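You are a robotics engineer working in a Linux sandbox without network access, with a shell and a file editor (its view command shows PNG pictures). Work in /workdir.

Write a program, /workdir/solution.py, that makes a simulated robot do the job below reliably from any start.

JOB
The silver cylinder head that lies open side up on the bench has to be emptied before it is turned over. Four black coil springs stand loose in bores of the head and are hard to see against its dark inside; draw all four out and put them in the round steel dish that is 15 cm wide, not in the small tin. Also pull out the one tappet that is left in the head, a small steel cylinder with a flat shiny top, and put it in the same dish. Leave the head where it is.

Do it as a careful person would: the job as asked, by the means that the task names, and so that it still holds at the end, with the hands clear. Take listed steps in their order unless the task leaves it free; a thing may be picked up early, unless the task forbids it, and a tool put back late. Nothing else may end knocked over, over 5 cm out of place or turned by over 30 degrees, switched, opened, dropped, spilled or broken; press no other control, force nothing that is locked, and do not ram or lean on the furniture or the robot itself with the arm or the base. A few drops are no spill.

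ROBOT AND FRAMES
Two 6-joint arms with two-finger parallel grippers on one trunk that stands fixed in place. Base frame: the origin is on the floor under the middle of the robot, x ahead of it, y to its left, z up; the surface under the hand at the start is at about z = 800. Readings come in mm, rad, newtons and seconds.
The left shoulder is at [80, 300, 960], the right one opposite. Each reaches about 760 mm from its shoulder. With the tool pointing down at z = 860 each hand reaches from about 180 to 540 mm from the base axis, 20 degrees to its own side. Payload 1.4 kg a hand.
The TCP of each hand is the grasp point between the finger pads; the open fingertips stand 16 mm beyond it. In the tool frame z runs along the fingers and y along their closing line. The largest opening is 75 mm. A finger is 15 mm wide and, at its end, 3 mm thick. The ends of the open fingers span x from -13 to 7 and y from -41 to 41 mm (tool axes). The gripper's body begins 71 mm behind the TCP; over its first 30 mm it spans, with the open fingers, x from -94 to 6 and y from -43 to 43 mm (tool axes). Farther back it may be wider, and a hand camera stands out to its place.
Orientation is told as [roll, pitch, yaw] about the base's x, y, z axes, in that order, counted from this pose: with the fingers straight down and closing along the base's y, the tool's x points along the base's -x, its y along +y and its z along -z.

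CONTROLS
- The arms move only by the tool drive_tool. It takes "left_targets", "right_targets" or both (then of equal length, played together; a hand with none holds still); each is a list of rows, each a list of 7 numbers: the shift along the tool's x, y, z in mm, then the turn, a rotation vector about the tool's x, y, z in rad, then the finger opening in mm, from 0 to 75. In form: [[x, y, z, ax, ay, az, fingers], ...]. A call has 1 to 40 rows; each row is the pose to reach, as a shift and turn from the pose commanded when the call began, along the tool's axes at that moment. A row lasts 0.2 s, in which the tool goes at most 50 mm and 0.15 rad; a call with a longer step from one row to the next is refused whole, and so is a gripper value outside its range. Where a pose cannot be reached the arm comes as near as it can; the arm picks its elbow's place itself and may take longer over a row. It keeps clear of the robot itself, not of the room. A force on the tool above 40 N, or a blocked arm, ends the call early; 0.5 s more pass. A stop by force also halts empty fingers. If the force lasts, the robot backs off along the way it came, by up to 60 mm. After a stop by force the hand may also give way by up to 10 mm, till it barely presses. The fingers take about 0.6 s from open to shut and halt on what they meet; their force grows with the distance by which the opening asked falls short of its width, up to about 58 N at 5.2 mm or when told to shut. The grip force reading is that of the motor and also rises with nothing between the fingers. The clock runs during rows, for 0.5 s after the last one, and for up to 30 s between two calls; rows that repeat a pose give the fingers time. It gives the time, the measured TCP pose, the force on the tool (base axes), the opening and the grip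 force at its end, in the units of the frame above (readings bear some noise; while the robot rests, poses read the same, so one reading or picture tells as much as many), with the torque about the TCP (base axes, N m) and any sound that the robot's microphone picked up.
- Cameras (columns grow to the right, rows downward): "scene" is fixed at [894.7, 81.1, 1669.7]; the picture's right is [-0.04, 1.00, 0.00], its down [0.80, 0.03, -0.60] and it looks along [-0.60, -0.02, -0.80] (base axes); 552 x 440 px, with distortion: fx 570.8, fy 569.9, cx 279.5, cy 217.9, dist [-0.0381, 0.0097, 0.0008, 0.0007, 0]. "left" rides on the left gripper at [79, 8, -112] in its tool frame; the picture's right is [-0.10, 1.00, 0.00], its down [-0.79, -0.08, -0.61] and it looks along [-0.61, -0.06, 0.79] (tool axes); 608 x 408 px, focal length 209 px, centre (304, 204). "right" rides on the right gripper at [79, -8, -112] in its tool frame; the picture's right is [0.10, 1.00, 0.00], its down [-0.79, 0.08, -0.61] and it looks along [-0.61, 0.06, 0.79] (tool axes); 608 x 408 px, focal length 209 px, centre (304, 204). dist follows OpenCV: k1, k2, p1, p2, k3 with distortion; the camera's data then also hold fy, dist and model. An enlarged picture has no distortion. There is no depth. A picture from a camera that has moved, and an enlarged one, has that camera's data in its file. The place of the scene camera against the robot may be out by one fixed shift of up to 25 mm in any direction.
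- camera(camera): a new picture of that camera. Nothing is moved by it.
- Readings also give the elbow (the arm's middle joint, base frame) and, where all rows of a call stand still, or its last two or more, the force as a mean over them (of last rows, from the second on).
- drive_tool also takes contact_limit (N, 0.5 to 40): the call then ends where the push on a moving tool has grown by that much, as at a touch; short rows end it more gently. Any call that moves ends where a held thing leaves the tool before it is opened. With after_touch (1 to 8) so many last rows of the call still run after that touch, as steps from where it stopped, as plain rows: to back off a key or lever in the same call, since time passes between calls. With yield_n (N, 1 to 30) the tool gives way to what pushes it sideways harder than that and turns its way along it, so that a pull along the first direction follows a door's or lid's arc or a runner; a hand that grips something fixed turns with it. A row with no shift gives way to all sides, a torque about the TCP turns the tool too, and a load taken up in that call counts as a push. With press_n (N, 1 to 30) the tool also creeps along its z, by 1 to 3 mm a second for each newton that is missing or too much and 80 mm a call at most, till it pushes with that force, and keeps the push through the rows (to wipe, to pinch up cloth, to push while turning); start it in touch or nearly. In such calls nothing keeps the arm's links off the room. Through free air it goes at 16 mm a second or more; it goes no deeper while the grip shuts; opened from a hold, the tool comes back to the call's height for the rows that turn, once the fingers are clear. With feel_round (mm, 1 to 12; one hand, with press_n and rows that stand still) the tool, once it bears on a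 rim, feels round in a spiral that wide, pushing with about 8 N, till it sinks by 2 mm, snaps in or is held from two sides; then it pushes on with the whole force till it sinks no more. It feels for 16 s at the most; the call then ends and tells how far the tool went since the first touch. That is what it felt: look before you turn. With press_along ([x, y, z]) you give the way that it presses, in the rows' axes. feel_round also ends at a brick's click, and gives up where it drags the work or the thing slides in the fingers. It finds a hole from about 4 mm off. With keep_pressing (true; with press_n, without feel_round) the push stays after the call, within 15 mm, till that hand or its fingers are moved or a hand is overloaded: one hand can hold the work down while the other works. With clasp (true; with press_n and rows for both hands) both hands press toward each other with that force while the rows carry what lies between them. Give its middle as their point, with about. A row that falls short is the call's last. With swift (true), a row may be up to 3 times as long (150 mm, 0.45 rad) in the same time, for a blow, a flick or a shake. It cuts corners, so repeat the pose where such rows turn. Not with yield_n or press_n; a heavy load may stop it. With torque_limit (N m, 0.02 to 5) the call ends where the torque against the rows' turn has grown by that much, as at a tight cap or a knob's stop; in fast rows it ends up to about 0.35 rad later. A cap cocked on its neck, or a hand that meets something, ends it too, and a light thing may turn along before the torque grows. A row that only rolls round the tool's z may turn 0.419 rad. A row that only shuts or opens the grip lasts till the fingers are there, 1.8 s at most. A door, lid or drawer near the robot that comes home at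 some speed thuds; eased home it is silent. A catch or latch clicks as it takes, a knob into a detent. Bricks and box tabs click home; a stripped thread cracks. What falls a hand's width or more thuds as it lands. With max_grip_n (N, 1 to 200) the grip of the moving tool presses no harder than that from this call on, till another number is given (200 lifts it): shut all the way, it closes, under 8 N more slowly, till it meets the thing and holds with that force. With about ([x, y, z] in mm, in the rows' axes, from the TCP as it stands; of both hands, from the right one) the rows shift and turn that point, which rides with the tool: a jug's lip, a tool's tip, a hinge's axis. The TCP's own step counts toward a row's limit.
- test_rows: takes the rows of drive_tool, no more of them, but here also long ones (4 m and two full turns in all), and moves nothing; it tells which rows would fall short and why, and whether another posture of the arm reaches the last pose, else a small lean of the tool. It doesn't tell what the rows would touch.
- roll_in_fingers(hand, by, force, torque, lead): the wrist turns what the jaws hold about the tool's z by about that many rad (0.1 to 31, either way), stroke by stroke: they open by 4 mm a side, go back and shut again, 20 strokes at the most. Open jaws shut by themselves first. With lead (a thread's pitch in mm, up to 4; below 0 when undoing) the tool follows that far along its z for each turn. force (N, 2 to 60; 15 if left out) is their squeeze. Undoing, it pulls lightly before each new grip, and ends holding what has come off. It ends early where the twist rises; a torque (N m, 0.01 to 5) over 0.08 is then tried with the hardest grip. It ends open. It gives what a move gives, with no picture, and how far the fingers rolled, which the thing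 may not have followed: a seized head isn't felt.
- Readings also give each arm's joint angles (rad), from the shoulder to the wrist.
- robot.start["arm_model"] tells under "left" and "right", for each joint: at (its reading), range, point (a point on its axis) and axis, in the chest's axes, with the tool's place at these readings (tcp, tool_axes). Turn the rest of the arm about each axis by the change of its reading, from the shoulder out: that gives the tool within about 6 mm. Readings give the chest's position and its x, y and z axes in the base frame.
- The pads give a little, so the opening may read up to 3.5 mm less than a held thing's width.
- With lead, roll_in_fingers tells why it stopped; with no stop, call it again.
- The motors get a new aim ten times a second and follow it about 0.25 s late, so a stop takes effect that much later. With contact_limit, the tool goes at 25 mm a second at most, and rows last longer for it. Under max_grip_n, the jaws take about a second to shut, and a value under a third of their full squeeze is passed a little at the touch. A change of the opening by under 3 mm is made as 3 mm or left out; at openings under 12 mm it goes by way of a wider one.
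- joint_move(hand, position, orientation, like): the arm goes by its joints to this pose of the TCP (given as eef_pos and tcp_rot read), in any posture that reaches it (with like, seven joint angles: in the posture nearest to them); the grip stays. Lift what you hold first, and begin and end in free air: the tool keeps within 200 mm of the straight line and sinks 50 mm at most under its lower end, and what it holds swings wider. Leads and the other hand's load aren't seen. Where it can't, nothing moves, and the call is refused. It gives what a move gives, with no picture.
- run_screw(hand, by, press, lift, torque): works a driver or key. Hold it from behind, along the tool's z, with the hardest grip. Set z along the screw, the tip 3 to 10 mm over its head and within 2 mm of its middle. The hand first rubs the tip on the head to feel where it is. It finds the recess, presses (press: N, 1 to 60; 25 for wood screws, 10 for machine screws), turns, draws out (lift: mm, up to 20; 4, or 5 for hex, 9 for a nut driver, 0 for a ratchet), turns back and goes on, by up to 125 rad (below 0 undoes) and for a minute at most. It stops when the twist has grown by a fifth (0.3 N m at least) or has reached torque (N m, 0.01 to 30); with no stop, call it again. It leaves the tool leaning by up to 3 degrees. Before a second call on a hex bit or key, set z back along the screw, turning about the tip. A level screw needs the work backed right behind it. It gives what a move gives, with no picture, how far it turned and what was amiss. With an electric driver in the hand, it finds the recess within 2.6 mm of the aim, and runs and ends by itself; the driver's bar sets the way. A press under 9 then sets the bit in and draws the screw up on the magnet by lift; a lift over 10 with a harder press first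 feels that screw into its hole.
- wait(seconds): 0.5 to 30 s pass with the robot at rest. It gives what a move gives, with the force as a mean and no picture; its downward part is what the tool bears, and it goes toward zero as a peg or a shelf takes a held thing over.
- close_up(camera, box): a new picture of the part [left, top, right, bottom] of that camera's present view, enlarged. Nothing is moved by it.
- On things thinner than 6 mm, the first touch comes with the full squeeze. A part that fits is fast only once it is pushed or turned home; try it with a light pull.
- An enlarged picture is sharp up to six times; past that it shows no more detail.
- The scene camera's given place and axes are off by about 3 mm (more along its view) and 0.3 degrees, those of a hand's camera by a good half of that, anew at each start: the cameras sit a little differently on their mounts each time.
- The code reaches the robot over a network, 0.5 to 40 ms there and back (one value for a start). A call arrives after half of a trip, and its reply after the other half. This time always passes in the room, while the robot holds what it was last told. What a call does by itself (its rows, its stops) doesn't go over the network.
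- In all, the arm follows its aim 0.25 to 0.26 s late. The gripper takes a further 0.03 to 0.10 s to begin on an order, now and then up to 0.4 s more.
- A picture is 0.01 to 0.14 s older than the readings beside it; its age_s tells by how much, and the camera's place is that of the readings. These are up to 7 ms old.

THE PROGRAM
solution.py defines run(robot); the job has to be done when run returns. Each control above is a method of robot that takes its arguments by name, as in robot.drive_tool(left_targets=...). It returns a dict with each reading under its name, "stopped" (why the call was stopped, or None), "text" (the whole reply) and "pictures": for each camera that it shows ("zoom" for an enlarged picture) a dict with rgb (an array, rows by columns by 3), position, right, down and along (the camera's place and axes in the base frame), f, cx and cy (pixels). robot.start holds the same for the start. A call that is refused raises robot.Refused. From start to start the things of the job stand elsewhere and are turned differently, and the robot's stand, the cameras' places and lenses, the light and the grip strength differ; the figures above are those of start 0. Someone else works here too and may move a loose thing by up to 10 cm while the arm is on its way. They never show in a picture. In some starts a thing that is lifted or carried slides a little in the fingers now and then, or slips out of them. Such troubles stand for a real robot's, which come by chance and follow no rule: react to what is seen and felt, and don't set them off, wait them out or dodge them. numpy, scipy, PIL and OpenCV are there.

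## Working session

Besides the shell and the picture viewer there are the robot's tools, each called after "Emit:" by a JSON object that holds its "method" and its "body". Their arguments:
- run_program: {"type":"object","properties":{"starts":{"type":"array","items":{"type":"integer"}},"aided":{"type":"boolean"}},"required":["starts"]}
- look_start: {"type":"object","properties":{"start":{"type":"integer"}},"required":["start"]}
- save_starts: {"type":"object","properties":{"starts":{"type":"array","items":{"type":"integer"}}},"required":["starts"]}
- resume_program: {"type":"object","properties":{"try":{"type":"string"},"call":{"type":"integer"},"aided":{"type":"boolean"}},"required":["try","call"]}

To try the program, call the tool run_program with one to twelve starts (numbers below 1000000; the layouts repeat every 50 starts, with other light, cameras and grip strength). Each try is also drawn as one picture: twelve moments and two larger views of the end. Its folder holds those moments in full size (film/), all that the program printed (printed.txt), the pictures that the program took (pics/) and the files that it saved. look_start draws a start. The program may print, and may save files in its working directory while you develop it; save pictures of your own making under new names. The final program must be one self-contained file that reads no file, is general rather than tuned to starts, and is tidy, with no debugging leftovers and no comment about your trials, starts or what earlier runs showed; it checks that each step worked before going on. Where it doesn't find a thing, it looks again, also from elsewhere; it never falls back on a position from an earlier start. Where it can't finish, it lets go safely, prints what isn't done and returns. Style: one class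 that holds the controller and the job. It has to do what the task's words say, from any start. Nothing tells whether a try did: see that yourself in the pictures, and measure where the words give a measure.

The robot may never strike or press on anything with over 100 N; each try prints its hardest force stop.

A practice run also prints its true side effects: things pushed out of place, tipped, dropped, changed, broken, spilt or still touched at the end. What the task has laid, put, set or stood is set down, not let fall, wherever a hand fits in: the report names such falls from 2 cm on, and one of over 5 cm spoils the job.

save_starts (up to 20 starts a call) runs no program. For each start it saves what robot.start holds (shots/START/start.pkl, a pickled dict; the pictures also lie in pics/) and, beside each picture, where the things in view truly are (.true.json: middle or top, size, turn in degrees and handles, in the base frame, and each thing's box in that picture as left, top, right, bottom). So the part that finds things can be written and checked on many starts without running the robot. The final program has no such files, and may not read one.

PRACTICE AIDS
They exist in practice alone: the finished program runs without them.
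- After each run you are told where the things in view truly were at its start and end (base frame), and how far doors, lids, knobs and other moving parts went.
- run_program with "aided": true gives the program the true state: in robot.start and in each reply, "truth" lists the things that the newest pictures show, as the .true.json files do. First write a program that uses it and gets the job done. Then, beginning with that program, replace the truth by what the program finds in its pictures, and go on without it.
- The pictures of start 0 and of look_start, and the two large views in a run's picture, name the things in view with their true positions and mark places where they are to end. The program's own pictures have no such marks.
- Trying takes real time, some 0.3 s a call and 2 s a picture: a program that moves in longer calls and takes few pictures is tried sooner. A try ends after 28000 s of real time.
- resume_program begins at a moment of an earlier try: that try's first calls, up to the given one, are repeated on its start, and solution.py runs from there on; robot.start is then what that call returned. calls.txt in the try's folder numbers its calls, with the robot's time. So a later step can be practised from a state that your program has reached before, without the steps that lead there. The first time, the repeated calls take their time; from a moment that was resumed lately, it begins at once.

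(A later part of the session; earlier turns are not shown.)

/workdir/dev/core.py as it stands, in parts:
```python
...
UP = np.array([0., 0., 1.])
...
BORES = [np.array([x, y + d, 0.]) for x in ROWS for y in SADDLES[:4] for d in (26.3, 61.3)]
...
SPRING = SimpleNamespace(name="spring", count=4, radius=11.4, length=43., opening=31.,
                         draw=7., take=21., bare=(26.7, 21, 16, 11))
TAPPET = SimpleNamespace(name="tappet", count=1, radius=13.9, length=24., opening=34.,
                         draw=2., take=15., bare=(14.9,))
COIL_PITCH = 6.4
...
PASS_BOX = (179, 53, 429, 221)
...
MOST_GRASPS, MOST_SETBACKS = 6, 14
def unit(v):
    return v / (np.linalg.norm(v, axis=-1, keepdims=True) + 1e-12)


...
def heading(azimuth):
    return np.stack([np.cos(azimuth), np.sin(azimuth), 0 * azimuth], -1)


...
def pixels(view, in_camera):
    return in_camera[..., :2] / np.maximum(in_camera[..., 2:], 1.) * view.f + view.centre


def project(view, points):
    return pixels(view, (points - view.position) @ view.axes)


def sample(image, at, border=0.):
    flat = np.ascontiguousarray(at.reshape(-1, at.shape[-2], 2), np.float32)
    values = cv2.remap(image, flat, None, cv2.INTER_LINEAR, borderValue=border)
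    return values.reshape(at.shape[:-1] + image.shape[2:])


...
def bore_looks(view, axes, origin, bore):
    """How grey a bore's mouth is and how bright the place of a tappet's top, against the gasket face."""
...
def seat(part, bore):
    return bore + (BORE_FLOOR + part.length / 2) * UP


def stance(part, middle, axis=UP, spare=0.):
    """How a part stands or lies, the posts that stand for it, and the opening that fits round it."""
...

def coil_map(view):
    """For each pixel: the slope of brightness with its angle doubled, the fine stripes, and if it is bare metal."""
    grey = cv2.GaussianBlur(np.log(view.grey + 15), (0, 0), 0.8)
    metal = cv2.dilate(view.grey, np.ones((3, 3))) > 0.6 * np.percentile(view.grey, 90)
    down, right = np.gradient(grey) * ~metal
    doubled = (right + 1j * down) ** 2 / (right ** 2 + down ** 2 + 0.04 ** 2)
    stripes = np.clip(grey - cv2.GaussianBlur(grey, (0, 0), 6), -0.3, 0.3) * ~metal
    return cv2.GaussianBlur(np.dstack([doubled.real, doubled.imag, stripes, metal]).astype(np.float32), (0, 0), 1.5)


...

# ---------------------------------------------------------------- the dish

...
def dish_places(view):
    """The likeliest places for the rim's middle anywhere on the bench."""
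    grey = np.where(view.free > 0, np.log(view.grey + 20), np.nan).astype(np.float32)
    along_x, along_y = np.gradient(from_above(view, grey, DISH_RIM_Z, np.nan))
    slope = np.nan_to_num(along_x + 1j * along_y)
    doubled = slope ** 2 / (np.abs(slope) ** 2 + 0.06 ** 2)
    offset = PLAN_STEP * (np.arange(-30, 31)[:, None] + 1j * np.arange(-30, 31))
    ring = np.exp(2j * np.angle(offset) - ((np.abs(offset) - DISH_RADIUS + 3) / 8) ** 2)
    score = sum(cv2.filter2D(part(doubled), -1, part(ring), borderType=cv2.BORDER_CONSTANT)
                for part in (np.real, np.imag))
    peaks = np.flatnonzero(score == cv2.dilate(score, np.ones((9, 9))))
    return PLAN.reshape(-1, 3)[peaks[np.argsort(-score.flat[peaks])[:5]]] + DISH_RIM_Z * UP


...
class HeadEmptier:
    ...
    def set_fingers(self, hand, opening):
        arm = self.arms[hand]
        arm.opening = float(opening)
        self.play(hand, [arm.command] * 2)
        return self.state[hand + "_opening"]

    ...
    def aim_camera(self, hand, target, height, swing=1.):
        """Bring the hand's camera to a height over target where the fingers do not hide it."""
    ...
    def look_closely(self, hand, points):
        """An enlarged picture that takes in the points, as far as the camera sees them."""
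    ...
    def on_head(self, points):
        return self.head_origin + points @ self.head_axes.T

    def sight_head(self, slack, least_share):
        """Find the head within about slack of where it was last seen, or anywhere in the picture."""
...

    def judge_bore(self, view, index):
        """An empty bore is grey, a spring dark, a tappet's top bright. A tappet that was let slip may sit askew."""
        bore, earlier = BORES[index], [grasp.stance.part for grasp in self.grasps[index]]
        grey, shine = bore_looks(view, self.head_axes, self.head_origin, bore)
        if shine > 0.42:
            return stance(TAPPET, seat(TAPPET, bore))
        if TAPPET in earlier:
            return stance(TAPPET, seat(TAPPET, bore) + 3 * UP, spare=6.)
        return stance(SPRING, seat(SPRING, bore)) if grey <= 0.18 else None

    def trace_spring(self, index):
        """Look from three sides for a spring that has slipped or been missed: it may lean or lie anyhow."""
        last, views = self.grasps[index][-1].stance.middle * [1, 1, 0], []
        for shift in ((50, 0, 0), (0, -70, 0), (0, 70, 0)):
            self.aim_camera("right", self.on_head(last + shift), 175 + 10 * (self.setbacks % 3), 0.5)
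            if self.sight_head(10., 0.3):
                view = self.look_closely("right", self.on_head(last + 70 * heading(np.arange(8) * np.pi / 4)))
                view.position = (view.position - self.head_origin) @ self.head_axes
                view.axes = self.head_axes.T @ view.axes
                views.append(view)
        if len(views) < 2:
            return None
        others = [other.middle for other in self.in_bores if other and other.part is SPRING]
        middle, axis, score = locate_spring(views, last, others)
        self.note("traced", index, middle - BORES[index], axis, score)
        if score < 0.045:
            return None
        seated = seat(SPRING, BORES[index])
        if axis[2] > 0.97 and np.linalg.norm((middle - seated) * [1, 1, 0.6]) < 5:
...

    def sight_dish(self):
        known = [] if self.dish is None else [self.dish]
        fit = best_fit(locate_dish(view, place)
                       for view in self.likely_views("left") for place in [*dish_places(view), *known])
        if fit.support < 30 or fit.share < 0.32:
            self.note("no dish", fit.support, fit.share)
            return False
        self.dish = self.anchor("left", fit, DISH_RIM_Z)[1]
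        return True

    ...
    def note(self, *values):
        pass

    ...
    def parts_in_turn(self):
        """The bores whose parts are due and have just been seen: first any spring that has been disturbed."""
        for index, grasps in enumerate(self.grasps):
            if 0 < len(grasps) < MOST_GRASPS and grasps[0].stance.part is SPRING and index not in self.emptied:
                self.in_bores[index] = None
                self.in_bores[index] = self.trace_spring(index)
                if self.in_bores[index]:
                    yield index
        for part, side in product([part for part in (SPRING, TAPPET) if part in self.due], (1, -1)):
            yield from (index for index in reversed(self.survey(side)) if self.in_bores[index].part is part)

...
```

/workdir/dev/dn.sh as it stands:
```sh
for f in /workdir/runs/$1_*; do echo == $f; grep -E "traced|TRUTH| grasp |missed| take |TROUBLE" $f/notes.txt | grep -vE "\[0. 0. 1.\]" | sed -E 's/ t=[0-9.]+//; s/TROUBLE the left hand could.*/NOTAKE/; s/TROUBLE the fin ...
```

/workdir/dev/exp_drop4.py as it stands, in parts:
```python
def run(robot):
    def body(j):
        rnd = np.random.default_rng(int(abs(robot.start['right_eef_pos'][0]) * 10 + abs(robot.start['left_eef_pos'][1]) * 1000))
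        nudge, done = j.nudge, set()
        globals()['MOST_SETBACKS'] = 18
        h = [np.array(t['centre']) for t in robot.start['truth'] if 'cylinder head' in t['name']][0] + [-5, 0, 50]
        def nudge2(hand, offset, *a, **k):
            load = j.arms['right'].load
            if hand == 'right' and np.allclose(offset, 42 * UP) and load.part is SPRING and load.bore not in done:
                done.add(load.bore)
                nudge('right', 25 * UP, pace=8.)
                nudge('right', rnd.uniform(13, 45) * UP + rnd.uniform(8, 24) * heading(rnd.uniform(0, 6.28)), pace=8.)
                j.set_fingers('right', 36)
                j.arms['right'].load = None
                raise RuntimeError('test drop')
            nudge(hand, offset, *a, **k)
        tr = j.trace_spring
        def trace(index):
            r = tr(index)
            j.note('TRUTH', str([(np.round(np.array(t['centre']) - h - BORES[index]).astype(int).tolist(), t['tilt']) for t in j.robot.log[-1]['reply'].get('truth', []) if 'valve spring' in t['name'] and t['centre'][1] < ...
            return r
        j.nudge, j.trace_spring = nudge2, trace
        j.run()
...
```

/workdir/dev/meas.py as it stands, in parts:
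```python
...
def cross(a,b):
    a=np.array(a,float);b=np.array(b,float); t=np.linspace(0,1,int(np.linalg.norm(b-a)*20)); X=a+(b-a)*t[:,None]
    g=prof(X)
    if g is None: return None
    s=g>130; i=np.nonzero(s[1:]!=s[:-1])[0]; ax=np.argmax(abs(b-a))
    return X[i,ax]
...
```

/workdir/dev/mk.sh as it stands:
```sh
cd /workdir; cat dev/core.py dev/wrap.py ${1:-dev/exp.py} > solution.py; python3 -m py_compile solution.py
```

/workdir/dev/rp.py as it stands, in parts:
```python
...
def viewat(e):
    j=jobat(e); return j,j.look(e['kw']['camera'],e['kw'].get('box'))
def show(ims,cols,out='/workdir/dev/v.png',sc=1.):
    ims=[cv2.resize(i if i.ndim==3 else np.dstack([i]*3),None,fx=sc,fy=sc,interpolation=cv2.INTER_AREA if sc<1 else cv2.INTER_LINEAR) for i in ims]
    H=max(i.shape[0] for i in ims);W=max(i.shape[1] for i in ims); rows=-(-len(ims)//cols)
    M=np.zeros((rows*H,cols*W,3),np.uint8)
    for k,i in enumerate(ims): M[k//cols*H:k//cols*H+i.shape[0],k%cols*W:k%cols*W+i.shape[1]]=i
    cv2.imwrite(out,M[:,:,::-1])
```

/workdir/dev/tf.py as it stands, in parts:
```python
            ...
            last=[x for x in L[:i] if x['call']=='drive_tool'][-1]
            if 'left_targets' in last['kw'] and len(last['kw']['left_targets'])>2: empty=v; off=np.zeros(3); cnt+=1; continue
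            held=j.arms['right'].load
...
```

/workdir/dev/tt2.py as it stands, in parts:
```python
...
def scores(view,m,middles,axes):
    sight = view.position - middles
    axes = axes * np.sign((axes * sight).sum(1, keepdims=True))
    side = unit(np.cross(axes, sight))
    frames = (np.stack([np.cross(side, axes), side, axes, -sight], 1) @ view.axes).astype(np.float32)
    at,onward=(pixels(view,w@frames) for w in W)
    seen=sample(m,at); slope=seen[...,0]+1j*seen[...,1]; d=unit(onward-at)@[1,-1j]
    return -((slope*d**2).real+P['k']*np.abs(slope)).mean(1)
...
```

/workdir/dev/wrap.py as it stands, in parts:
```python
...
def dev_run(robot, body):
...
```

View /workdir/dev/v.png

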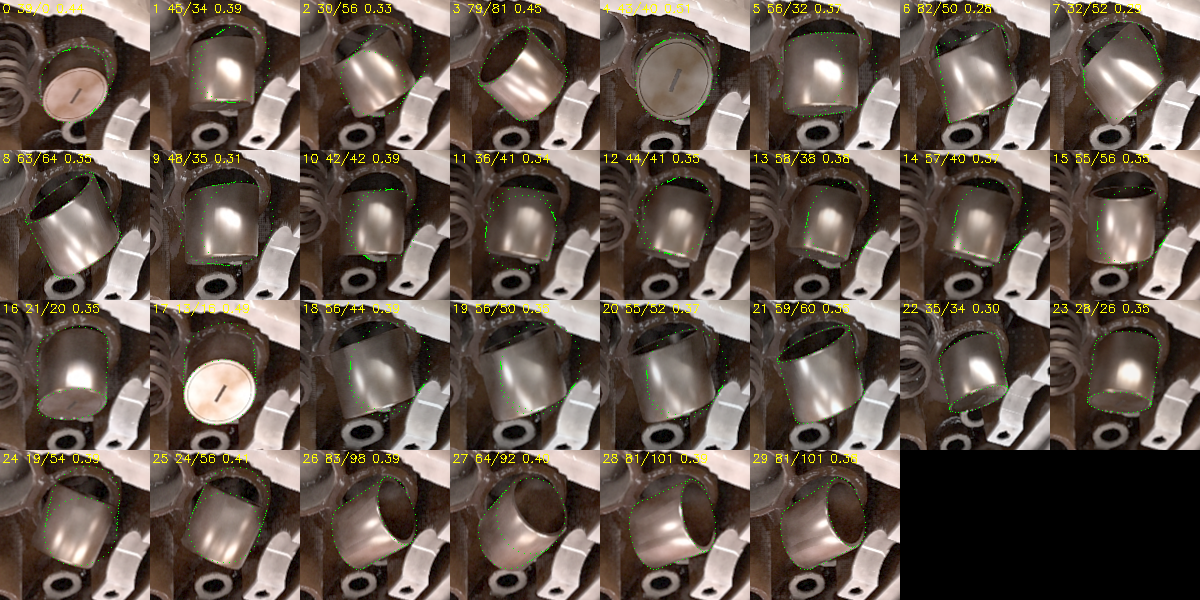

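```bash
cd /workdir/dev; python3 - <<'EOF'
s=open('core.py').read()
a=s.index('def coil_map(view):'); b=s.index('# ---------------------------------------------------------------- the dish')
new='''def doubled_slope(slope, faint):
    """A slope of brightness with its angle doubled; its size is near 1 unless it is faint."""
    return slope ** 2 / (np.abs(slope) ** 2 + faint ** 2)


def spring_map(view):
    """For each pixel: the doubled slope of brightness, the fine stripes, and whether it is bare metal."""
    grey = cv2.GaussianBlur(np.log(view.grey + 15), (0, 0), 0.8)
    metal = cv2.dilate(view.grey, np.ones((3, 3))) > 0.6 * np.percentile(view.grey, 90)
    down, right = np.gradient(grey) * ~metal
    doubled = doubled_slope(right + 1j * down, 0.04)
    stripes = np.clip(grey - cv2.GaussianBlur(grey, (0, 0), 6), -0.3, 0.3) * ~metal
    return cv2.GaussianBlur(np.dstack([doubled.real, doubled.imag, stripes, metal]).astype(np.float32), (0, 0), 1.5)


def tappet_map(view):
    """For each pixel: the doubled slope of brightness, without that of smooth shading."""
    grey = np.log(view.grey + 15)
    down, right = np.gradient(cv2.GaussianBlur(grey, (0, 0), 1.) - cv2.GaussianBlur(grey, (0, 0), 3.))
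    doubled = doubled_slope(right + 1j * down, 0.012)
    return cv2.GaussianBlur(np.dstack([doubled.real, doubled.imag]).astype(np.float32), (0, 0), 1.3)


def along_lines(view, image, middles, axes, points, onward):
    """A map's values on lines that ride on parts (x facing the camera, z to the near end), and its edges along them."""
    sight = view.position - middles
    axes = axes * np.sign((axes * sight).sum(1, keepdims=True))
    side = unit(np.cross(axes, sight))
    frames = (np.stack([np.cross(side, axes), side, axes, -sight], 1) @ view.axes).astype(np.float32)
    at, ahead = (pixels(view, np.insert(line, 3, 1, 1).astype(np.float32) @ frames) for line in (points, onward))
    seen = sample(image, at)
    return seen, -(seen[..., 0] + 1j * seen[..., 1]) * (unit(ahead - at) @ [1, -1j]) ** 2


def spring_scores(view, image, middles, axes):
    """How well the picture shows wire on the near side and near end of springs with these middles and axes."""
    height, angle = np.array([(height, angle) for height in range(-20, 21, 2) for angle in np.linspace(-3, 3, 19)
                              if abs(angle) < 1.4 or height > 13]).T
    wire = (10.5 * heading(angle + step) + np.outer(height + step, UP) for step in (0, 0.05))
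    seen, edge = along_lines(view, image, middles, axes, *wire)
    wave = np.exp(1j * (2 * np.pi * height / COIL_PITCH - angle))
    return 2 * np.abs((seen[..., 2] * wave).mean(1)) + (edge.real - 0.65 * np.abs(edge) - 0.45 * seen[..., 3]).mean(1)


def tappet_scores(view, image, middles, axes):
    """How well the picture shows the outline and the near end of tappets with these middles and axes."""
    half = TAPPET.length / 2
    angle, height, round_it = np.array(
        [(angle, half, 1) for angle in np.arange(36) * np.pi / 18] + [(angle / 10, -half, 1) for angle in range(-14, 15, 2)]
        + [(angle, height, 0) for angle in (-1.48, 1.48) for height in range(-11, 12, 2)]).T
    lines = (TAPPET.radius * heading(angle + step * round_it) + np.outer(height + 10 * step * (1 - round_it), UP)
             for step in (0, 0.05))
    edge = along_lines(view, image, middles, axes, *lines)[1]
    return (edge.real - 0.3 * np.abs(edge)).mean(1)


def best_pose(views, make_map, scores, centre, spread, liking):
    """Middle, axis and score of the pose that the views and a liking favour most, by a narrowing random search."""
    random, maps = np.random.default_rng(0), [make_map(view) for view in views]
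    guesses = np.hstack([centre + random.normal(size=(5000, 3)) * spread, random.normal(size=(5000, 3))])
    for scatter, keep in ((3.5, 300), (2.5, 150), (1.5, 60), (1, 30), (0.5, 10), (0, 1)):
        middles, axes = guesses[:, :3], unit(guesses[:, 3:] * np.sign(guesses[:, 5:]))
        score = np.mean([scores(*pair, middles, axes) for pair in zip(views, maps)], 0)
        best = np.argsort(0.01 * (((middles - centre) / spread) ** 2).sum(1) - liking(middles, axes) - score)[:keep]
        children = np.repeat(np.hstack([middles, axes])[best], 1500 // keep, 0)
        guesses = children + random.normal(size=children.shape) * scatter * np.r_[np.sqrt(spread / 14), [0.05] * 3]
    return middles[best[0]], axes[best[0]], score[best[0]]


def locate_spring(views, near, others):
    """Middle and axis of a spring that lies anyhow near a place, most likely leaning on a bore's lip."""
    def liking(middles, axes):
        off_lip = cdist(middles - 8.5 * unit(axes * [1, 1, 0]) + SPRING.radius * UP, BORES).min(1)
        overlap = sum(np.maximum(24 - np.linalg.norm((middles - other)[:, :2], axis=1), 0) for other in others)
        return 0.035 * np.exp(-(off_lip / 3.5) ** 2) - 0.03 * overlap

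    middle, axis, score = best_pose(views, spring_map, spring_scores, near - 7 * UP, np.array([18, 16, 8]), liking)
    return (middle, axis, score) if score > 0.045 else None


def locate_tappet(views, near, others):
    """Middle and axis of a tappet that sits askew in the mouth of a bore."""
    middle, axis, score = best_pose(views, tappet_map, tappet_scores, near - 13 * UP, np.array([4, 4, 4]), lambda m, a: 0)
    return (middle, axis, score) if score > 0.1 else None


'''
s=s[:a]+new+s[b:]
s=s.replace('''    doubled = slope ** 2 / (np.abs(slope) ** 2 + 0.06 ** 2)
''','''    doubled = doubled_slope(slope, 0.06)
''')
a=s.index('    def judge_bore(self'); b=s.index('    def sight_dish(self')
new='''    def judge_bore(self, view, index):
        """An empty bore is grey, a spring dark, a tappet's top bright."""
        grey, shine = bore_looks(view, self.head_axes, self.head_origin, BORES[index])
        part = TAPPET if shine > 0.42 else SPRING if grey <= 0.18 else None
        return part and stance(part, seat(part, BORES[index]))

    def trace(self, index):
        """Look from three sides for a part that has slipped or been missed: it may lean or lie anyhow."""
        part, last, views = self.grasps[index][0].stance.part, self.grasps[index][-1].stance.middle * [1, 1, 0], []
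        for shift in ((50, 0, 0), (0, -70, 0), (0, 70, 0)):
            self.aim_camera("right", self.on_head(last + shift), 175 + 10 * (self.setbacks % 3), 0.5)
            if self.sight_head(10., 0.3):
                view = self.look_closely("right", self.on_head(last + 70 * heading(np.arange(8) * np.pi / 4)))
                view.position = (view.position - self.head_origin) @ self.head_axes
                view.axes = self.head_axes.T @ view.axes
                views.append(view)
        others = [other.middle for other in self.in_bores if other and other.part is SPRING]
        found = len(views) > 1 and (locate_spring if part is SPRING else locate_tappet)(views, last, others)
        if not found:
            self.note("traced", index, "nothing")
            return None
        (middle, axis, score), seated = found, seat(part, BORES[index])
        self.note("traced", index, middle - BORES[index], axis, score)
        if axis[2] > 0.97 and np.linalg.norm((middle - seated) * [1, 1, 0.6]) < 5:
            return stance(part, seated)
        return stance(part, middle, axis, spare=1.)

'''
s=s[:a]+new+s[b:]
old=s[s.index('        """The bores whose parts are due and have just'):s.index('                if self.in_bores[index]:\n                    yield')]
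new='''        """The bores whose parts are due and have just been seen: first any that has been disturbed."""
        for index, grasps in enumerate(self.grasps):
            if 0 < len(grasps) < MOST_GRASPS and index not in self.emptied:
                self.in_bores[index] = None
                self.in_bores[index] = self.trace(index)
'''
s=s.replace(old,new)
open('core.py','w').write(s)
EOF
cat > exp_drop5.py <<'EOF'
def run(robot):
    def body(j):
        rnd = np.random.default_rng(int(abs(robot.start['right_eef_pos'][0]) * 10 + abs(robot.start['left_eef_pos'][1]) * 1000))
        nudge, done = j.nudge, []
        globals()['MOST_SETBACKS'] = 9; globals()['MOST_GRASPS'] = 12
        j.due = [SPRING, TAPPET]
        h = [np.array(t['centre']) for t in robot.start['truth'] if 'cylinder head' in t['name']][0] + [-5, 0, 50]
        def nudge2(hand, offset, *a, **k):
            load = j.arms['right'].load
            if hand == 'right' and np.allclose(offset, 42 * UP) and load.part is TAPPET and len(done) < DROPS:
                done.append(1)
                nudge('right', (30 if len(done) == 1 else 18) * UP, pace=8.)
                nudge('right', rnd.uniform(0, 22) * UP + rnd.uniform(0, 6) * heading(rnd.uniform(0, 6.28)), pace=8.)
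                j.set_fingers('right', 40)
                j.arms['right'].load = None
                raise RuntimeError('test drop')
            nudge(hand, offset, *a, **k)
        tr = j.trace
        def trace(index):
            r = tr(index)
            j.note('TRUTH', str([(np.round(np.array(t['centre']) - h - BORES[index]).astype(int).tolist(), t['tilt']) for t in j.robot.log[-1]['reply'].get('truth', []) if 'number one tappet' == t['name'] and t['centre'][1] < 100]))
            return r
        j.nudge, j.trace = nudge2, trace
        j.run()
    dev_run(robot, body)
DROPS = 4
EOF
sed -i 's/j.trace_spring/j.trace/g' exp_drop4.py; cd ..; bash dev/mk.sh dev/exp_drop5.py; cd dev; cat > tt3.py <<'EOF'
from rp import *
D=pickle.load(open('tap1.pkl','rb')); r=[]
for k,(run,n,views,rel,tilt) in enumerate(D):
    m,a,s=locate_tappet(views,BORES[7],[]); r.append(f"{k}:{np.degrees(np.arccos(a[2]))-min(tilt,180-tilt):.0f}/{np.linalg.norm(m-rel):.0f}/{s:.2f}")
print(*r)
EOF
python3 tt3.py; cat st11.py | head -30
```

```text
0:39/6/0.44 1:6/4/0.33 2:-18/5/0.28 3:-1/5/0.37 4:2/7/0.50 5:54/3/0.32 6:-8/1/0.32 7:-9/4/0.32 8:-1/3/0.38 9:1/2/0.33 10:6/2/0.31 11:1/1/0.32 12:1/4/0.33 13:6/6/0.31 14:4/4/0.31 15:10/2/0.34 16:-1/2/0.34 17:-0/5/0.47 18:9/5/0.29 19:-10/2/0.31 20:-10/4/0.32 21:-1/3/0.38 22:-2/5/0.30 23:-1/1/0.32 24:-10/3/0.30 25:-24/2/0.30 26:2/3/0.34 27:1/4/0.40 28:3/6/0.36 29:2/2/0.36
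from st import *
import sys
P=dict(far=13,zc=-10,zs=8,bl=1.5,hid=.45,lip=.04,sg=2.5,met=.45,al=.75,w=2,x=-35,n=4000)
for a in sys.argv[1:]:
    k,v=a.split('='); P[k]=float(v)
def coil_scores(view, coils, middles, axes):
    height, angle = np.reshape(np.meshgrid(np.linspace(-20, 20, 21), np.linspace(-3, 3, 19)), (2, -1))
    k=(np.abs(angle)<1.4)|(height>P['far']); height,angle=height[k],angle[k]
    axes=axes*np.sign((axes*(view.position-middles)).sum(1))[:,None]
    side = unit(np.cross(axes, view.position - middles))
    frames = (np.stack([np.cross(side, axes), side, axes, middles - view.position], 1) @ view.axes).astype(np.float32)
    wires = [np.column_stack([10.5 * heading(angle + step)[:, :2], height + step, np.ones_like(angle)]).astype(np.float32)@frames for step in (0, 0.05)]
    at, onward = (pixels(view, wire) for wire in wires)
    over=np.cross([P['x'],0,0]-view.position,[0,1,0])@view.axes
    hidden=wires[0]@over<0
    seen = sample(coils, at)
    slope, wire = seen[..., 0] + 1j * seen[..., 1], unit(onward - at) @ [1, -1j]
    wave = np.exp(1j * (2 * np.pi * height / COIL_PITCH - angle))
    return (-((slope * wire ** 2).real + P['al'] * np.abs(slope) + np.where(hidden,P['hid'],P['met']) * seen[..., 3]).mean(1)
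            + P['w'] * np.abs((seen[..., 2] * wave).mean(1)))
def locate_spring(views, near, others):
    random, maps = np.random.default_rng(0), [coil_map(view) for view in views]; n=int(P['n'])
    centre, spread = np.r_[near[:2], P['zc']], np.array([18., 16., P['zs']])
    guesses = np.hstack([centre + random.normal(size=(n, 3)) * spread, random.normal(size=(n, 3))])
    for scatter, keep in ((3.5, 300), (2.5, 150), (1.5, 60), (1, 30), (0.5, 10), (0, 1)):
        middles, axes = guesses[:, :3], unit(guesses[:, 3:] * np.sign(guesses[:, 5:]))
        score = np.mean([coil_scores(*pair, middles, axes) for pair in zip(views, maps)], 0)
        doubt = 0.01 * (((middles - centre) / spread) ** 2).sum(1)
        doubt += sum(0.03 * np.maximum(24 - np.linalg.norm((middles - other)[:, :2], axis=1), 0) for other in others)
        off_lip = cdist(middles - 8.5*unit(axes*[1,1,0]) + 11.3*UP, BORES).min(1)
```

Emit:
{"method": "run_program", "body": {"starts": [262,268,283], "aided": true}}

```text
start 262: the program ran to its end; ended at 568 s after 403 calls; force stops 0; side effects: tappet was dropped, not set down; number one tappet was let fall 5 cm into its place; picture: runs/035_start262/film.png
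truly, at the start (base frame, mm): valve spring middle [483.0, -196.0, 916.0], turned -90.0 degrees; spring dish top [561.0, 285.0, 814.0], turned -121.0 degrees; valve spring middle [483.0, -142.0, 916.0], turned -90.0 degrees; valve spring middle [483.0, -108.0, 916.0], turned -90.0 degrees; valve spring middle [483.0, -56.0, 916.0], turned -90.0 degrees; number one tappet middle [482.0, -21.0, 907.0], turned -90.0 degrees; spring dish middle [561.0, 285.0, 821.0], turned -121.0 degrees; twin-cam cylinder head middle [488.0, -170.0, 880.0], turned -90.0 degrees; cotton rag middle [751.0, 557.0, 817.0], its own corners [[822.0, 660.0, 801.0], [843.0, 517.0, 801.0], [763.0, 592.0, 847.0], [615.0, 662.0, 801.0]], 23% lying open
truly, at the end (base frame, mm): valve spring middle [483.0, -196.0, 916.0], turned -90.0 degrees; spring dish top [561.0, 285.0, 814.0], turned -121.0 degrees; valve spring middle [483.0, -142.0, 916.0], turned -90.0 degrees; valve spring middle [483.0, -108.0, 916.0], turned -90.0 degrees; valve spring middle [593.0, 261.0, 835.0], turned -140.0 degrees; number one tappet middle [513.0, -14.0, 909.0], turned -72.0 degrees; twin-cam cylinder head middle [488.0, -170.0, 880.0], turned -90.0 degrees; spring dish middle [561.0, 285.0, 821.0], turned -121.0 degrees
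truly, parts that move: flywheel turns from 0 (shut) to 360 (open) degrees: -0 at the start, -0 to -0 on the way, -0 at the end
Setback: test drop
Setback: test drop
Setback: the fingers did not get hold of a tappet
Setback: the fingers did not get hold of a tappet
Setback: the fingers did not get hold of a tappet
Setback: the fingers did not get hold of a tappet
Setback: the fingers did not get hold of a tappet
Setback: the fingers did not get hold of a tappet
Setback: the fingers did not get hold of a tappet
Not done. Not seen in the dish: tappet.

start 268: the program ran to its end; ended at 625 s after 398 calls; force stops 0; side effects: none; picture: runs/035_start268/film.png
truly, at the start (base frame, mm): valve spring middle [583.0, -196.0, 916.0], turned -90.0 degrees; spring dish top [705.0, 200.0, 814.0], turned 60.0 degrees; valve spring middle [583.0, -142.0, 916.0], turned -90.0 degrees; valve spring middle [583.0, -108.0, 916.0], turned -90.0 degrees; valve spring middle [583.0, -56.0, 916.0], turned -90.0 degrees; number one tappet middle [582.0, -21.0, 907.0], turned -90.0 degrees; twin-cam cylinder head middle [588.0, -170.0, 880.0], turned -90.0 degrees; spring dish middle [705.0, 200.0, 821.0], turned 60.0 degrees
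truly, at the end (base frame, mm): valve spring middle [583.0, -196.0, 916.0], turned -90.0 degrees; spring dish top [705.0, 200.0, 814.0], turned 60.0 degrees; valve spring middle [583.0, -142.0, 916.0], turned -90.0 degrees; valve spring middle [583.0, -108.0, 916.0], turned -90.0 degrees; valve spring middle [738.0, 175.0, 835.0], turned -167.0 degrees; number one tappet middle [585.0, -21.0, 917.0], turned -84.0 degrees; twin-cam cylinder head middle [588.0, -170.0, 880.0], turned -90.0 degrees; spring dish middle [705.0, 200.0, 821.0], turned 60.0 degrees
Setback: test drop
Setback: test drop
Setback: the fingers did not get hold of a tappet
Setback: the fingers did not get hold of a tappet
Setback: test drop
Setback: test drop
Setback: the left hand could not take the tappet over
Setback: the left hand could not take the tappet over
Setback: the left hand could not take the tappet over
Not done. Not seen in the dish: tappet.

start 283: the program ran to its end; ended at 594 s after 403 calls; force stops 0; side effects: none; picture: runs/035_start283/film.png
truly, at the start (base frame, mm): valve spring middle [533.0, -196.0, 916.0], turned -90.0 degrees; spring dish top [636.0, 295.0, 814.0], turned -132.0 degrees; valve spring middle [533.0, -142.0, 916.0], turned -90.0 degrees; valve spring middle [533.0, -108.0, 916.0], turned -90.0 degrees; valve spring middle [533.0, -56.0, 916.0], turned -90.0 degrees; number one tappet middle [532.0, -21.0, 907.0], turned -90.0 degrees; twin-cam cylinder head middle [538.0, -170.0, 880.0], turned -90.0 degrees; spring dish middle [636.0, 295.0, 821.0], turned -132.0 degrees
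truly, at the end (base frame, mm): valve spring middle [533.0, -196.0, 916.0], turned -90.0 degrees; spring dish top [636.0, 295.0, 814.0], turned -132.0 degrees; valve spring middle [533.0, -142.0, 916.0], turned -90.0 degrees; valve spring middle [533.0, -108.0, 916.0], turned -90.0 degrees; valve spring middle [670.0, 273.0, 835.0], turned -158.0 degrees; number one tappet middle [532.0, -56.0, 907.0], turned 154.0 degrees; twin-cam cylinder head middle [538.0, -170.0, 880.0], turned -90.0 degrees; spring dish middle [636.0, 295.0, 821.0], turned -132.0 degrees
truly, parts that move: flywheel turns from 0 (shut) to 360 (open) degrees: -0 at the start, -0 to -0 on the way, -0 at the end
Setback: test drop
Setback: test drop
Setback: test drop
Setback: the fingers did not get hold of a tappet
Setback: the fingers did not get hold of a tappet
Setback: the fingers did not get hold of a tappet
Setback: the fingers did not get hold of a tappet
Setback: the fingers did not get hold of a tappet
Setback: the fingers did not get hold of a tappet
Not done. Not seen in the dish: tappet.
```

```bash
cd /workdir; for f in runs/035_*; do echo == $f; grep -E "traced|TRUTH| grasp |missed| take | grip |offer|TROUBLE" $f/notes.txt | sed -E 's/ t=[0-9.]+//; s/TROUBLE the left hand could.*/NOTAKE/; s/TROUBLE the fingers.*/NOHOLD/;s/TROUBLE test drop/DROP/; s/ +/ /g' | sed -n '/grasp 7/,$p' | awk '/offer/{n++; if(n>5) next} !/offer/{n=0} {print}' | tr '\n' ';' | sed 's/DROP;/DROP\n/g; s/NOHOLD;/NOHOLD\n/g;s/NOTAKE;/NOTAKE\n/g' | cut -c1-420; echo; done
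cd dev; cat > tt4.py <<'EOF'
from rp import *
import glob
D=[]
for f in sum([sorted(glob.glob(f'/workdir/runs/{p}_*')) for p in sys.argv[1:]],[]):
    run=f.split('/')[-1]; L=load(run); h=None
    ns=[int(l.split()[0]) for l in open(f+'/notes.txt') if ' traced 7' in l]
    for e in L:
        H=[t for t in e['reply'].get('truth') or [] if 'cylinder head' in t['name'] and 'centre' in t]
        if H: h=np.array(H[0]['centre'])+[-5,0,50]; break
    last=None
    for n in ns:
        E=[e for e in L if n-18<e['n']<=n and e['call']=='close_up' and e['kw']['camera']=='right'][-3:]
        T=[t for e in E for t in e['reply'].get('truth') or [] if t['name']=='number one tappet' and 'centre' in t]
        if not T: continue
        key=(tuple(T[0]['centre']),T[0]['tilt'])
        if key==last: continue
        last=key; V=[]
        for e in E:
            j,v=viewat(e); v.position=(v.position-j.head_origin)@j.head_axes; v.axes=j.head_axes.T@v.axes; V.append(v)
        D.append((run,n,V,np.array(T[0]['centre'])-h,T[0]['tilt']))
    del L
pickle.dump(D,open('tap3.pkl','wb')); print(len(D))
EOF
python3 tt4.py 035; cat > tt5.py <<'EOF'
from rp import *
D=pickle.load(open('tap3.pkl','rb')); ims=[]; r=[]
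sel=[int(a) for a in sys.argv[1:]] or range(len(D))
for k in sel:
    run,n,views,rel,tilt=D[k]; f=locate_tappet(views,BORES[7],[])
    m,a,s=f or (rel,UP,0); r.append(f"{k}:{np.degrees(np.arccos(a[2])):.0f}/{tilt}/{(m-rel).round().astype(int)}/{s:.2f}")
    for v in views:
        c=project(v,rel); z=v.f/np.linalg.norm(v.position-rel)*48; im=cv2.resize(cv2.getRectSubPix(v.rgb,(int(z),int(z)),tuple(map(float,c))),(140,140)); im=np.clip(255*(im/255.)**0.6,0,255).astype(np.uint8)
        u=unit(np.cross(a,[.3,.5,.1])); ring=13.9*heading(np.arange(30)*np.pi/15)@[u,np.cross(a,u),a]
        for p in (project(v,np.vstack([m+ring+12*a,m+ring-12*a]))-c)*140/int(z)+69.5: cv2.circle(im,tuple(p.round().astype(int)),0,(0,255,0),-1)
        cv2.putText(im,f"{k} {run[-3:]} {n}",(2,12),0,0.4,(255,255,0),1); ims.append(im)
print(*r); show(ims[:63],9)
EOF
python3 tt5.py
```

```text
== runs/035_start262
86 grasp 7 1.71 0.50 [-0.94 0.34 0. ] [0. 0. 1.] 0.50;102 grip 26.50 [ 0.93 -0.34 -0.33];105 DROP
126 traced 7 [ 1.8 1.4 -14. ] [0.52 0.49 0.7 ] 0.31;126 TRUTH [([1, 2, -13], 43)];126 grasp 7 0.56 0.55 [-0.79 0.59 0.18] [0.52 0.49 0.7 ] 1.30;142 grip 26.90 [-1.27 1.47 1.59];145 DROP
165 traced 7 [ -0.8 -0.9 -19.1] [-0.66 -0.24 0.71] 0.25;165 TRUTH [([30, 7, -21], 155)];165 grasp 7 1.04 0.45 [-0.25 0.96 0.09] [-0.66 -0.24 0.71] -0.33;181 missed 0.00;182 NOHOLD
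202 traced 7 [ -3.7 -2.3 -16.1] [-0.61 -0.36 0.71] 0.25;202 TRUTH [([30, 7, -21], 155)];202 grasp 7 1.28 0.40 [-0.51 0.86 -0.01] [-0.61 -0.36 0.71] -0.38;218 missed 0.00;219 NOHOLD
238 traced 7 [ -3.4 -2.4 -16.2] [-0.65 -0.34 0.68] 0.25;238 TRUTH [([30, 7, -21], 155)];238 grasp 7 1.18 0.50 [-0.42 0.91 0.05] [-0.65 -0.34 0.68] -0.32;253 missed 0.00;254 NOHOLD
273 traced 7 [ -3.8 -2.4 -15.4] [-0.68 -0.32 0.66] 0.26;273 TRUTH [([30, 7, -21], 155)];273 grasp 7 1.09 0.35 [-0.39 0.92 0.05] [-0.68 -0.32 0.66] -0.50;289 missed 0.00;290 NOHOLD
309 traced 7 [ -3.2 -2.3 -16.1] [-0.64 -0.4 0.66] 0.26;309 TRUTH [([30, 7, -21], 155)];309 grasp 7 0.98 0.35 [-0.38 0.91 0.18] [-0.64 -0.4 0.66] -0.53;324 missed 0.00;325 NOHOLD
344 traced 7 [ -3.7 -2.6 -15.2] [-0.67 -0.33 0.67] 0.25;344 TRUTH [([30, 7, -21], 155)];344 grasp 7 0.75 0.60 [-0.34 0.93 0.12] [-0.67 -0.33 0.67] -0.24;359 missed 0.00;360 NOHOLD
380 traced 7 [ -3.4 -2.3 -16.4] [-0.65 -0.33 0.69] 0.25;380 TRUTH [([30, 7, -21], 155)];380 grasp 7 0.47 0.35 [-0.24 0.94 0.22] [-0.65 -0.33 0.69] -0.52;396 missed 0.00;397 NOHOLD

== runs/035_start268
86 grasp 7 1.33 0.75 [-0.86 0.5 0. ] [0. 0. 1.] 0.75;101 grip 26.60 [-0.63 0.23 -0.34];104 DROP
123 traced 7 [ -1.2 2.3 -14.1] [-0.11 0.42 0.9 ] 0.35;123 TRUTH [([-2, 3, -13], 25)];123 grasp 7 0.85 0.75 [-0.96 0.19 -0.21] [-0.11 0.42 0.9 ] 1.13;138 grip 26.60 [-0.6 0.58 0.27];141 DROP
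160 traced 7 [ -3.1 5.4 -13. ] [-0.5 -0.46 0.73] 0.20;160 TRUTH [([0, 4, -13], 37)];160 grasp 7 -0.03 1.00 [-0.52 0.84 0.17] [-0.5 -0.46 0.73] 0.25;175 missed 0.00;176 NOHOLD
195 traced 7 [ -2.1 4.2 -13.8] [-0.59 -0.58 0.56] 0.26;195 TRUTH [([2, 2, -13], 31)];195 grasp 7 -0.17 0.70 [-0.55 0.8 0.24] [-0.59 -0.58 0.56] -0.30;210 missed 0.00;211 NOHOLD
230 traced 7 [ 2. 1.2 -12. ] [0.5 0.18 0.85] 0.30;230 TRUTH [([2, 2, -13], 31)];230 grasp 7 1.16 0.85 [-0.59 0.78 0.19] [0.5 0.18 0.85] 1.36;246 grip 26.60 [ 0.21 -0.41 0.72];249 DROP
268 traced 7 [ 5. 1.8 -13.6] [0.57 0.25 0.78] 0.37;268 TRUTH [([2, 2, -13], 42)];268 grasp 7 -0.14 0.85 [-0.69 0.67 0.28] [0.57 0.25 0.78] 1.43;285 grip 26.60 [-1.33 0.97 1.61];288 DROP
307 traced 7 [ 3.4 0.2 -14.6] [0.8 0.02 0.59] 0.32;307 TRUTH [([1, 0, -13], 54)];307 grasp 7 -0.30 0.70 [-0.23 0.94 0.27] [0.8 0.02 0.59] 1.56;325 grip 27.00 [0.67 1.51 1.22];334 offer False False;337 offer False False;340 offer False False;342 NOTAKE
351 offer False False;354 offer False False;357 offer False False;359 NOTAKE
368 offer [ 9.3 -15.3 16. ] [-36.5 -2.4 -5.9];371 offer [ 16.1 -13.3 23.4] [-10.3 4. -1.2];374 offer [ 16.7 -12.3 21.2] [-1.8 -6.1 7.7];377 offer [ 21.9 -13.1 29.1] [-3.6 5.3 2.4];380 offer [ 22. -13.5 30.3] [-3.9 7.3 -0.4];385 NOTAKE

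== runs/035_start283
88 grasp 7 1.64 0.65 [-0.89 0.46 0. ] [0. 0. 1.] 0.65;103 grip 26.70 [-0.5 0.79 1.66];106 DROP
125 traced 7 [ -1.3 -0.5 -15.7] [-0.6 -0.19 0.78] 0.39;125 TRUTH [([-5, -1, -13], 47)];125 grasp 7 1.32 0.95 [-0.14 0.98 0.13] [-0.6 -0.19 0.78] 0.28;141 grip 26.70 [ 1.42 0.43 -0.88];144 DROP
163 traced 7 [ -1.5 0.1 -13.6] [-0.68 -0.29 0.68] 0.42;163 TRUTH [([-4, -1, -13], 41)];163 grasp 7 0.98 0.55 [-0.31 0.95 0.09] [-0.68 -0.29 0.68] -0.28;178 grip 26.70 [-0.8 -0.29 -1.96];181 DROP
200 traced 7 [ -4.8 -3.6 -19.8] [-0.56 -0.52 0.65] 0.21;200 TRUTH [([1, -33, -14], 139)];200 grasp 7 -0.58 0.55 [-0.57 0.81 0.15] [-0.56 -0.52 0.65] -0.33;215 missed 34.40;216 NOHOLD
235 traced 7 [ -8.5 -4.5 -16.1] [-0.57 -0.48 0.67] 0.23;235 TRUTH [([-1, -35, -23], 180)];235 grasp 7 -0.23 0.55 [-0.38 0.87 0.3 ] [-0.57 -0.48 0.67] -0.33;252 missed 0.00;253 NOHOLD
272 traced 7 [ -8.6 -4.9 -15. ] [-0.58 -0.49 0.65] 0.24;272 TRUTH [([-1, -35, -23], 180)];272 grasp 7 -0.68 0.55 [-0.42 0.86 0.28] [-0.58 -0.49 0.65] -0.34;288 missed 35.00;289 NOHOLD
308 traced 7 [-10.6 -5.1 -13.6] [-0.53 -0.56 0.63] 0.23;308 TRUTH [([-1, -35, -23], 180)];308 grasp 7 -0.98 0.65 [-0.53 0.81 0.26] [-0.53 -0.56 0.63] -0.25;323 missed 2.80;324 NOHOLD
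343 traced 7 [-10.7 -5.7 -14.8] [-0.52 -0.48 0.71] 0.23;343 TRUTH [([-1, -35, -23], 180)];343 grasp 7 -1.57 0.55 [-0.41 0.87 0.29] [-0.52 -0.48 0.71] -0.27;360 missed 0.00;361 NOHOLD
380 traced 7 [ -9.1 -5.5 -14.5] [-0.59 -0.45 0.68] 0.23;380 TRUTH [([-1, -35, -23], 180)];380 grasp 7 -1.15 0.60 [-0.21 0.89 0.41] [-0.59 -0.45 0.68] -0.30;396 missed 0.00;397 NOHOLD

11
0:45/43/[ 1 -1 -1]/0.31 1:45/155/[-33  -8   4]/0.26 2:26/25/[ 1 -1 -1]/0.35 3:39/37/[ 1 -1  0]/0.25 4:31/31/[ 2 -1  0]/0.31 5:38/42/[ 3 -1  0]/0.37 6:53/54/[ 2  0 -1]/0.33 7:39/47/[ 4  0 -3]/0.39 8:47/41/[ 3  1 -1]/0.42 9:49/139/[-4 30 -7]/0.21 10:48/180/[-4 33  5]/0.21
```

View /workdir/dev/v.png

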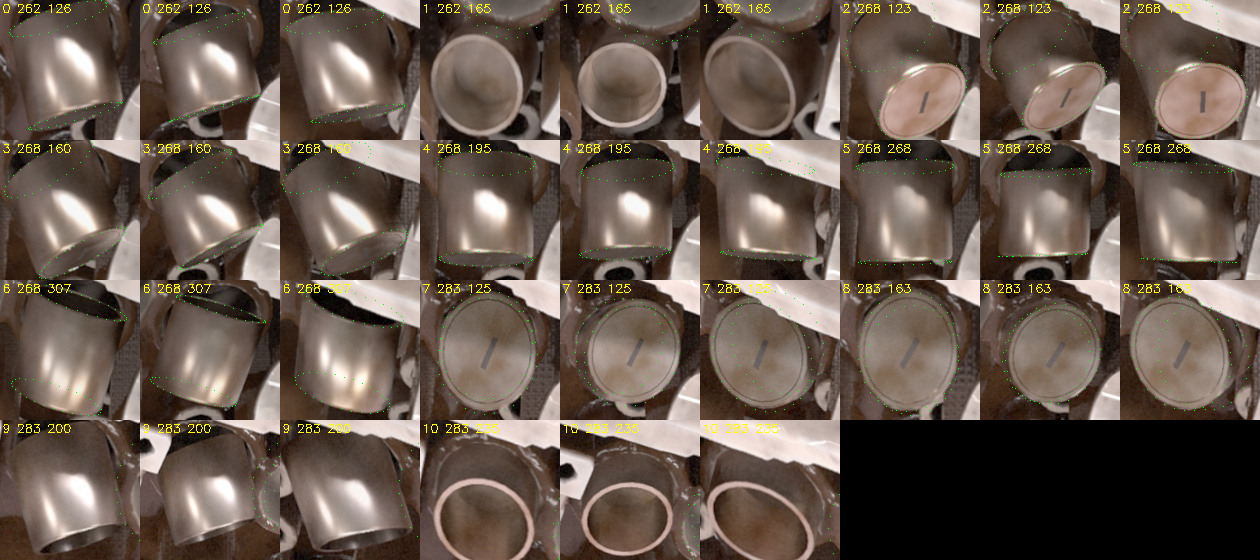

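```bash
cd /workdir/dev; cat > vo.py <<'EOF'
from rp import *
L=load(sys.argv[1]); lo,hi=int(sys.argv[2]),int(sys.argv[3]); ims=[]; empty=None
for i,e in enumerate(L):
    if lo<=e['n']<=hi and e['call']=='close_up' and e['kw']['camera']=='left' and tuple(e['kw']['box'])==PASS_BOX:
        j,v=viewat(e); held=j.arms['right'].load
        k=i-1
        while L[k]['call']=='wait': k-=1
        if 'left_targets' in L[k]['kw']: empty=v; continue
        im=v.rgb.copy(); T=[t for q in L[max(k-1,0):i+1] for t in q['reply'].get('truth',[]) if t['name']=='number one tappet' and 'centre' in t]
        cv2.putText(im,f"{e['n']} {T[-1]['tilt'] if T else ''}",(5,400),0,1,(0,255,0),2); ims.append(im)
show(ims[:12],4,sc=0.5)
EOF
python3 vo.py 035_start268 326 386
```

```text
(no output)
```

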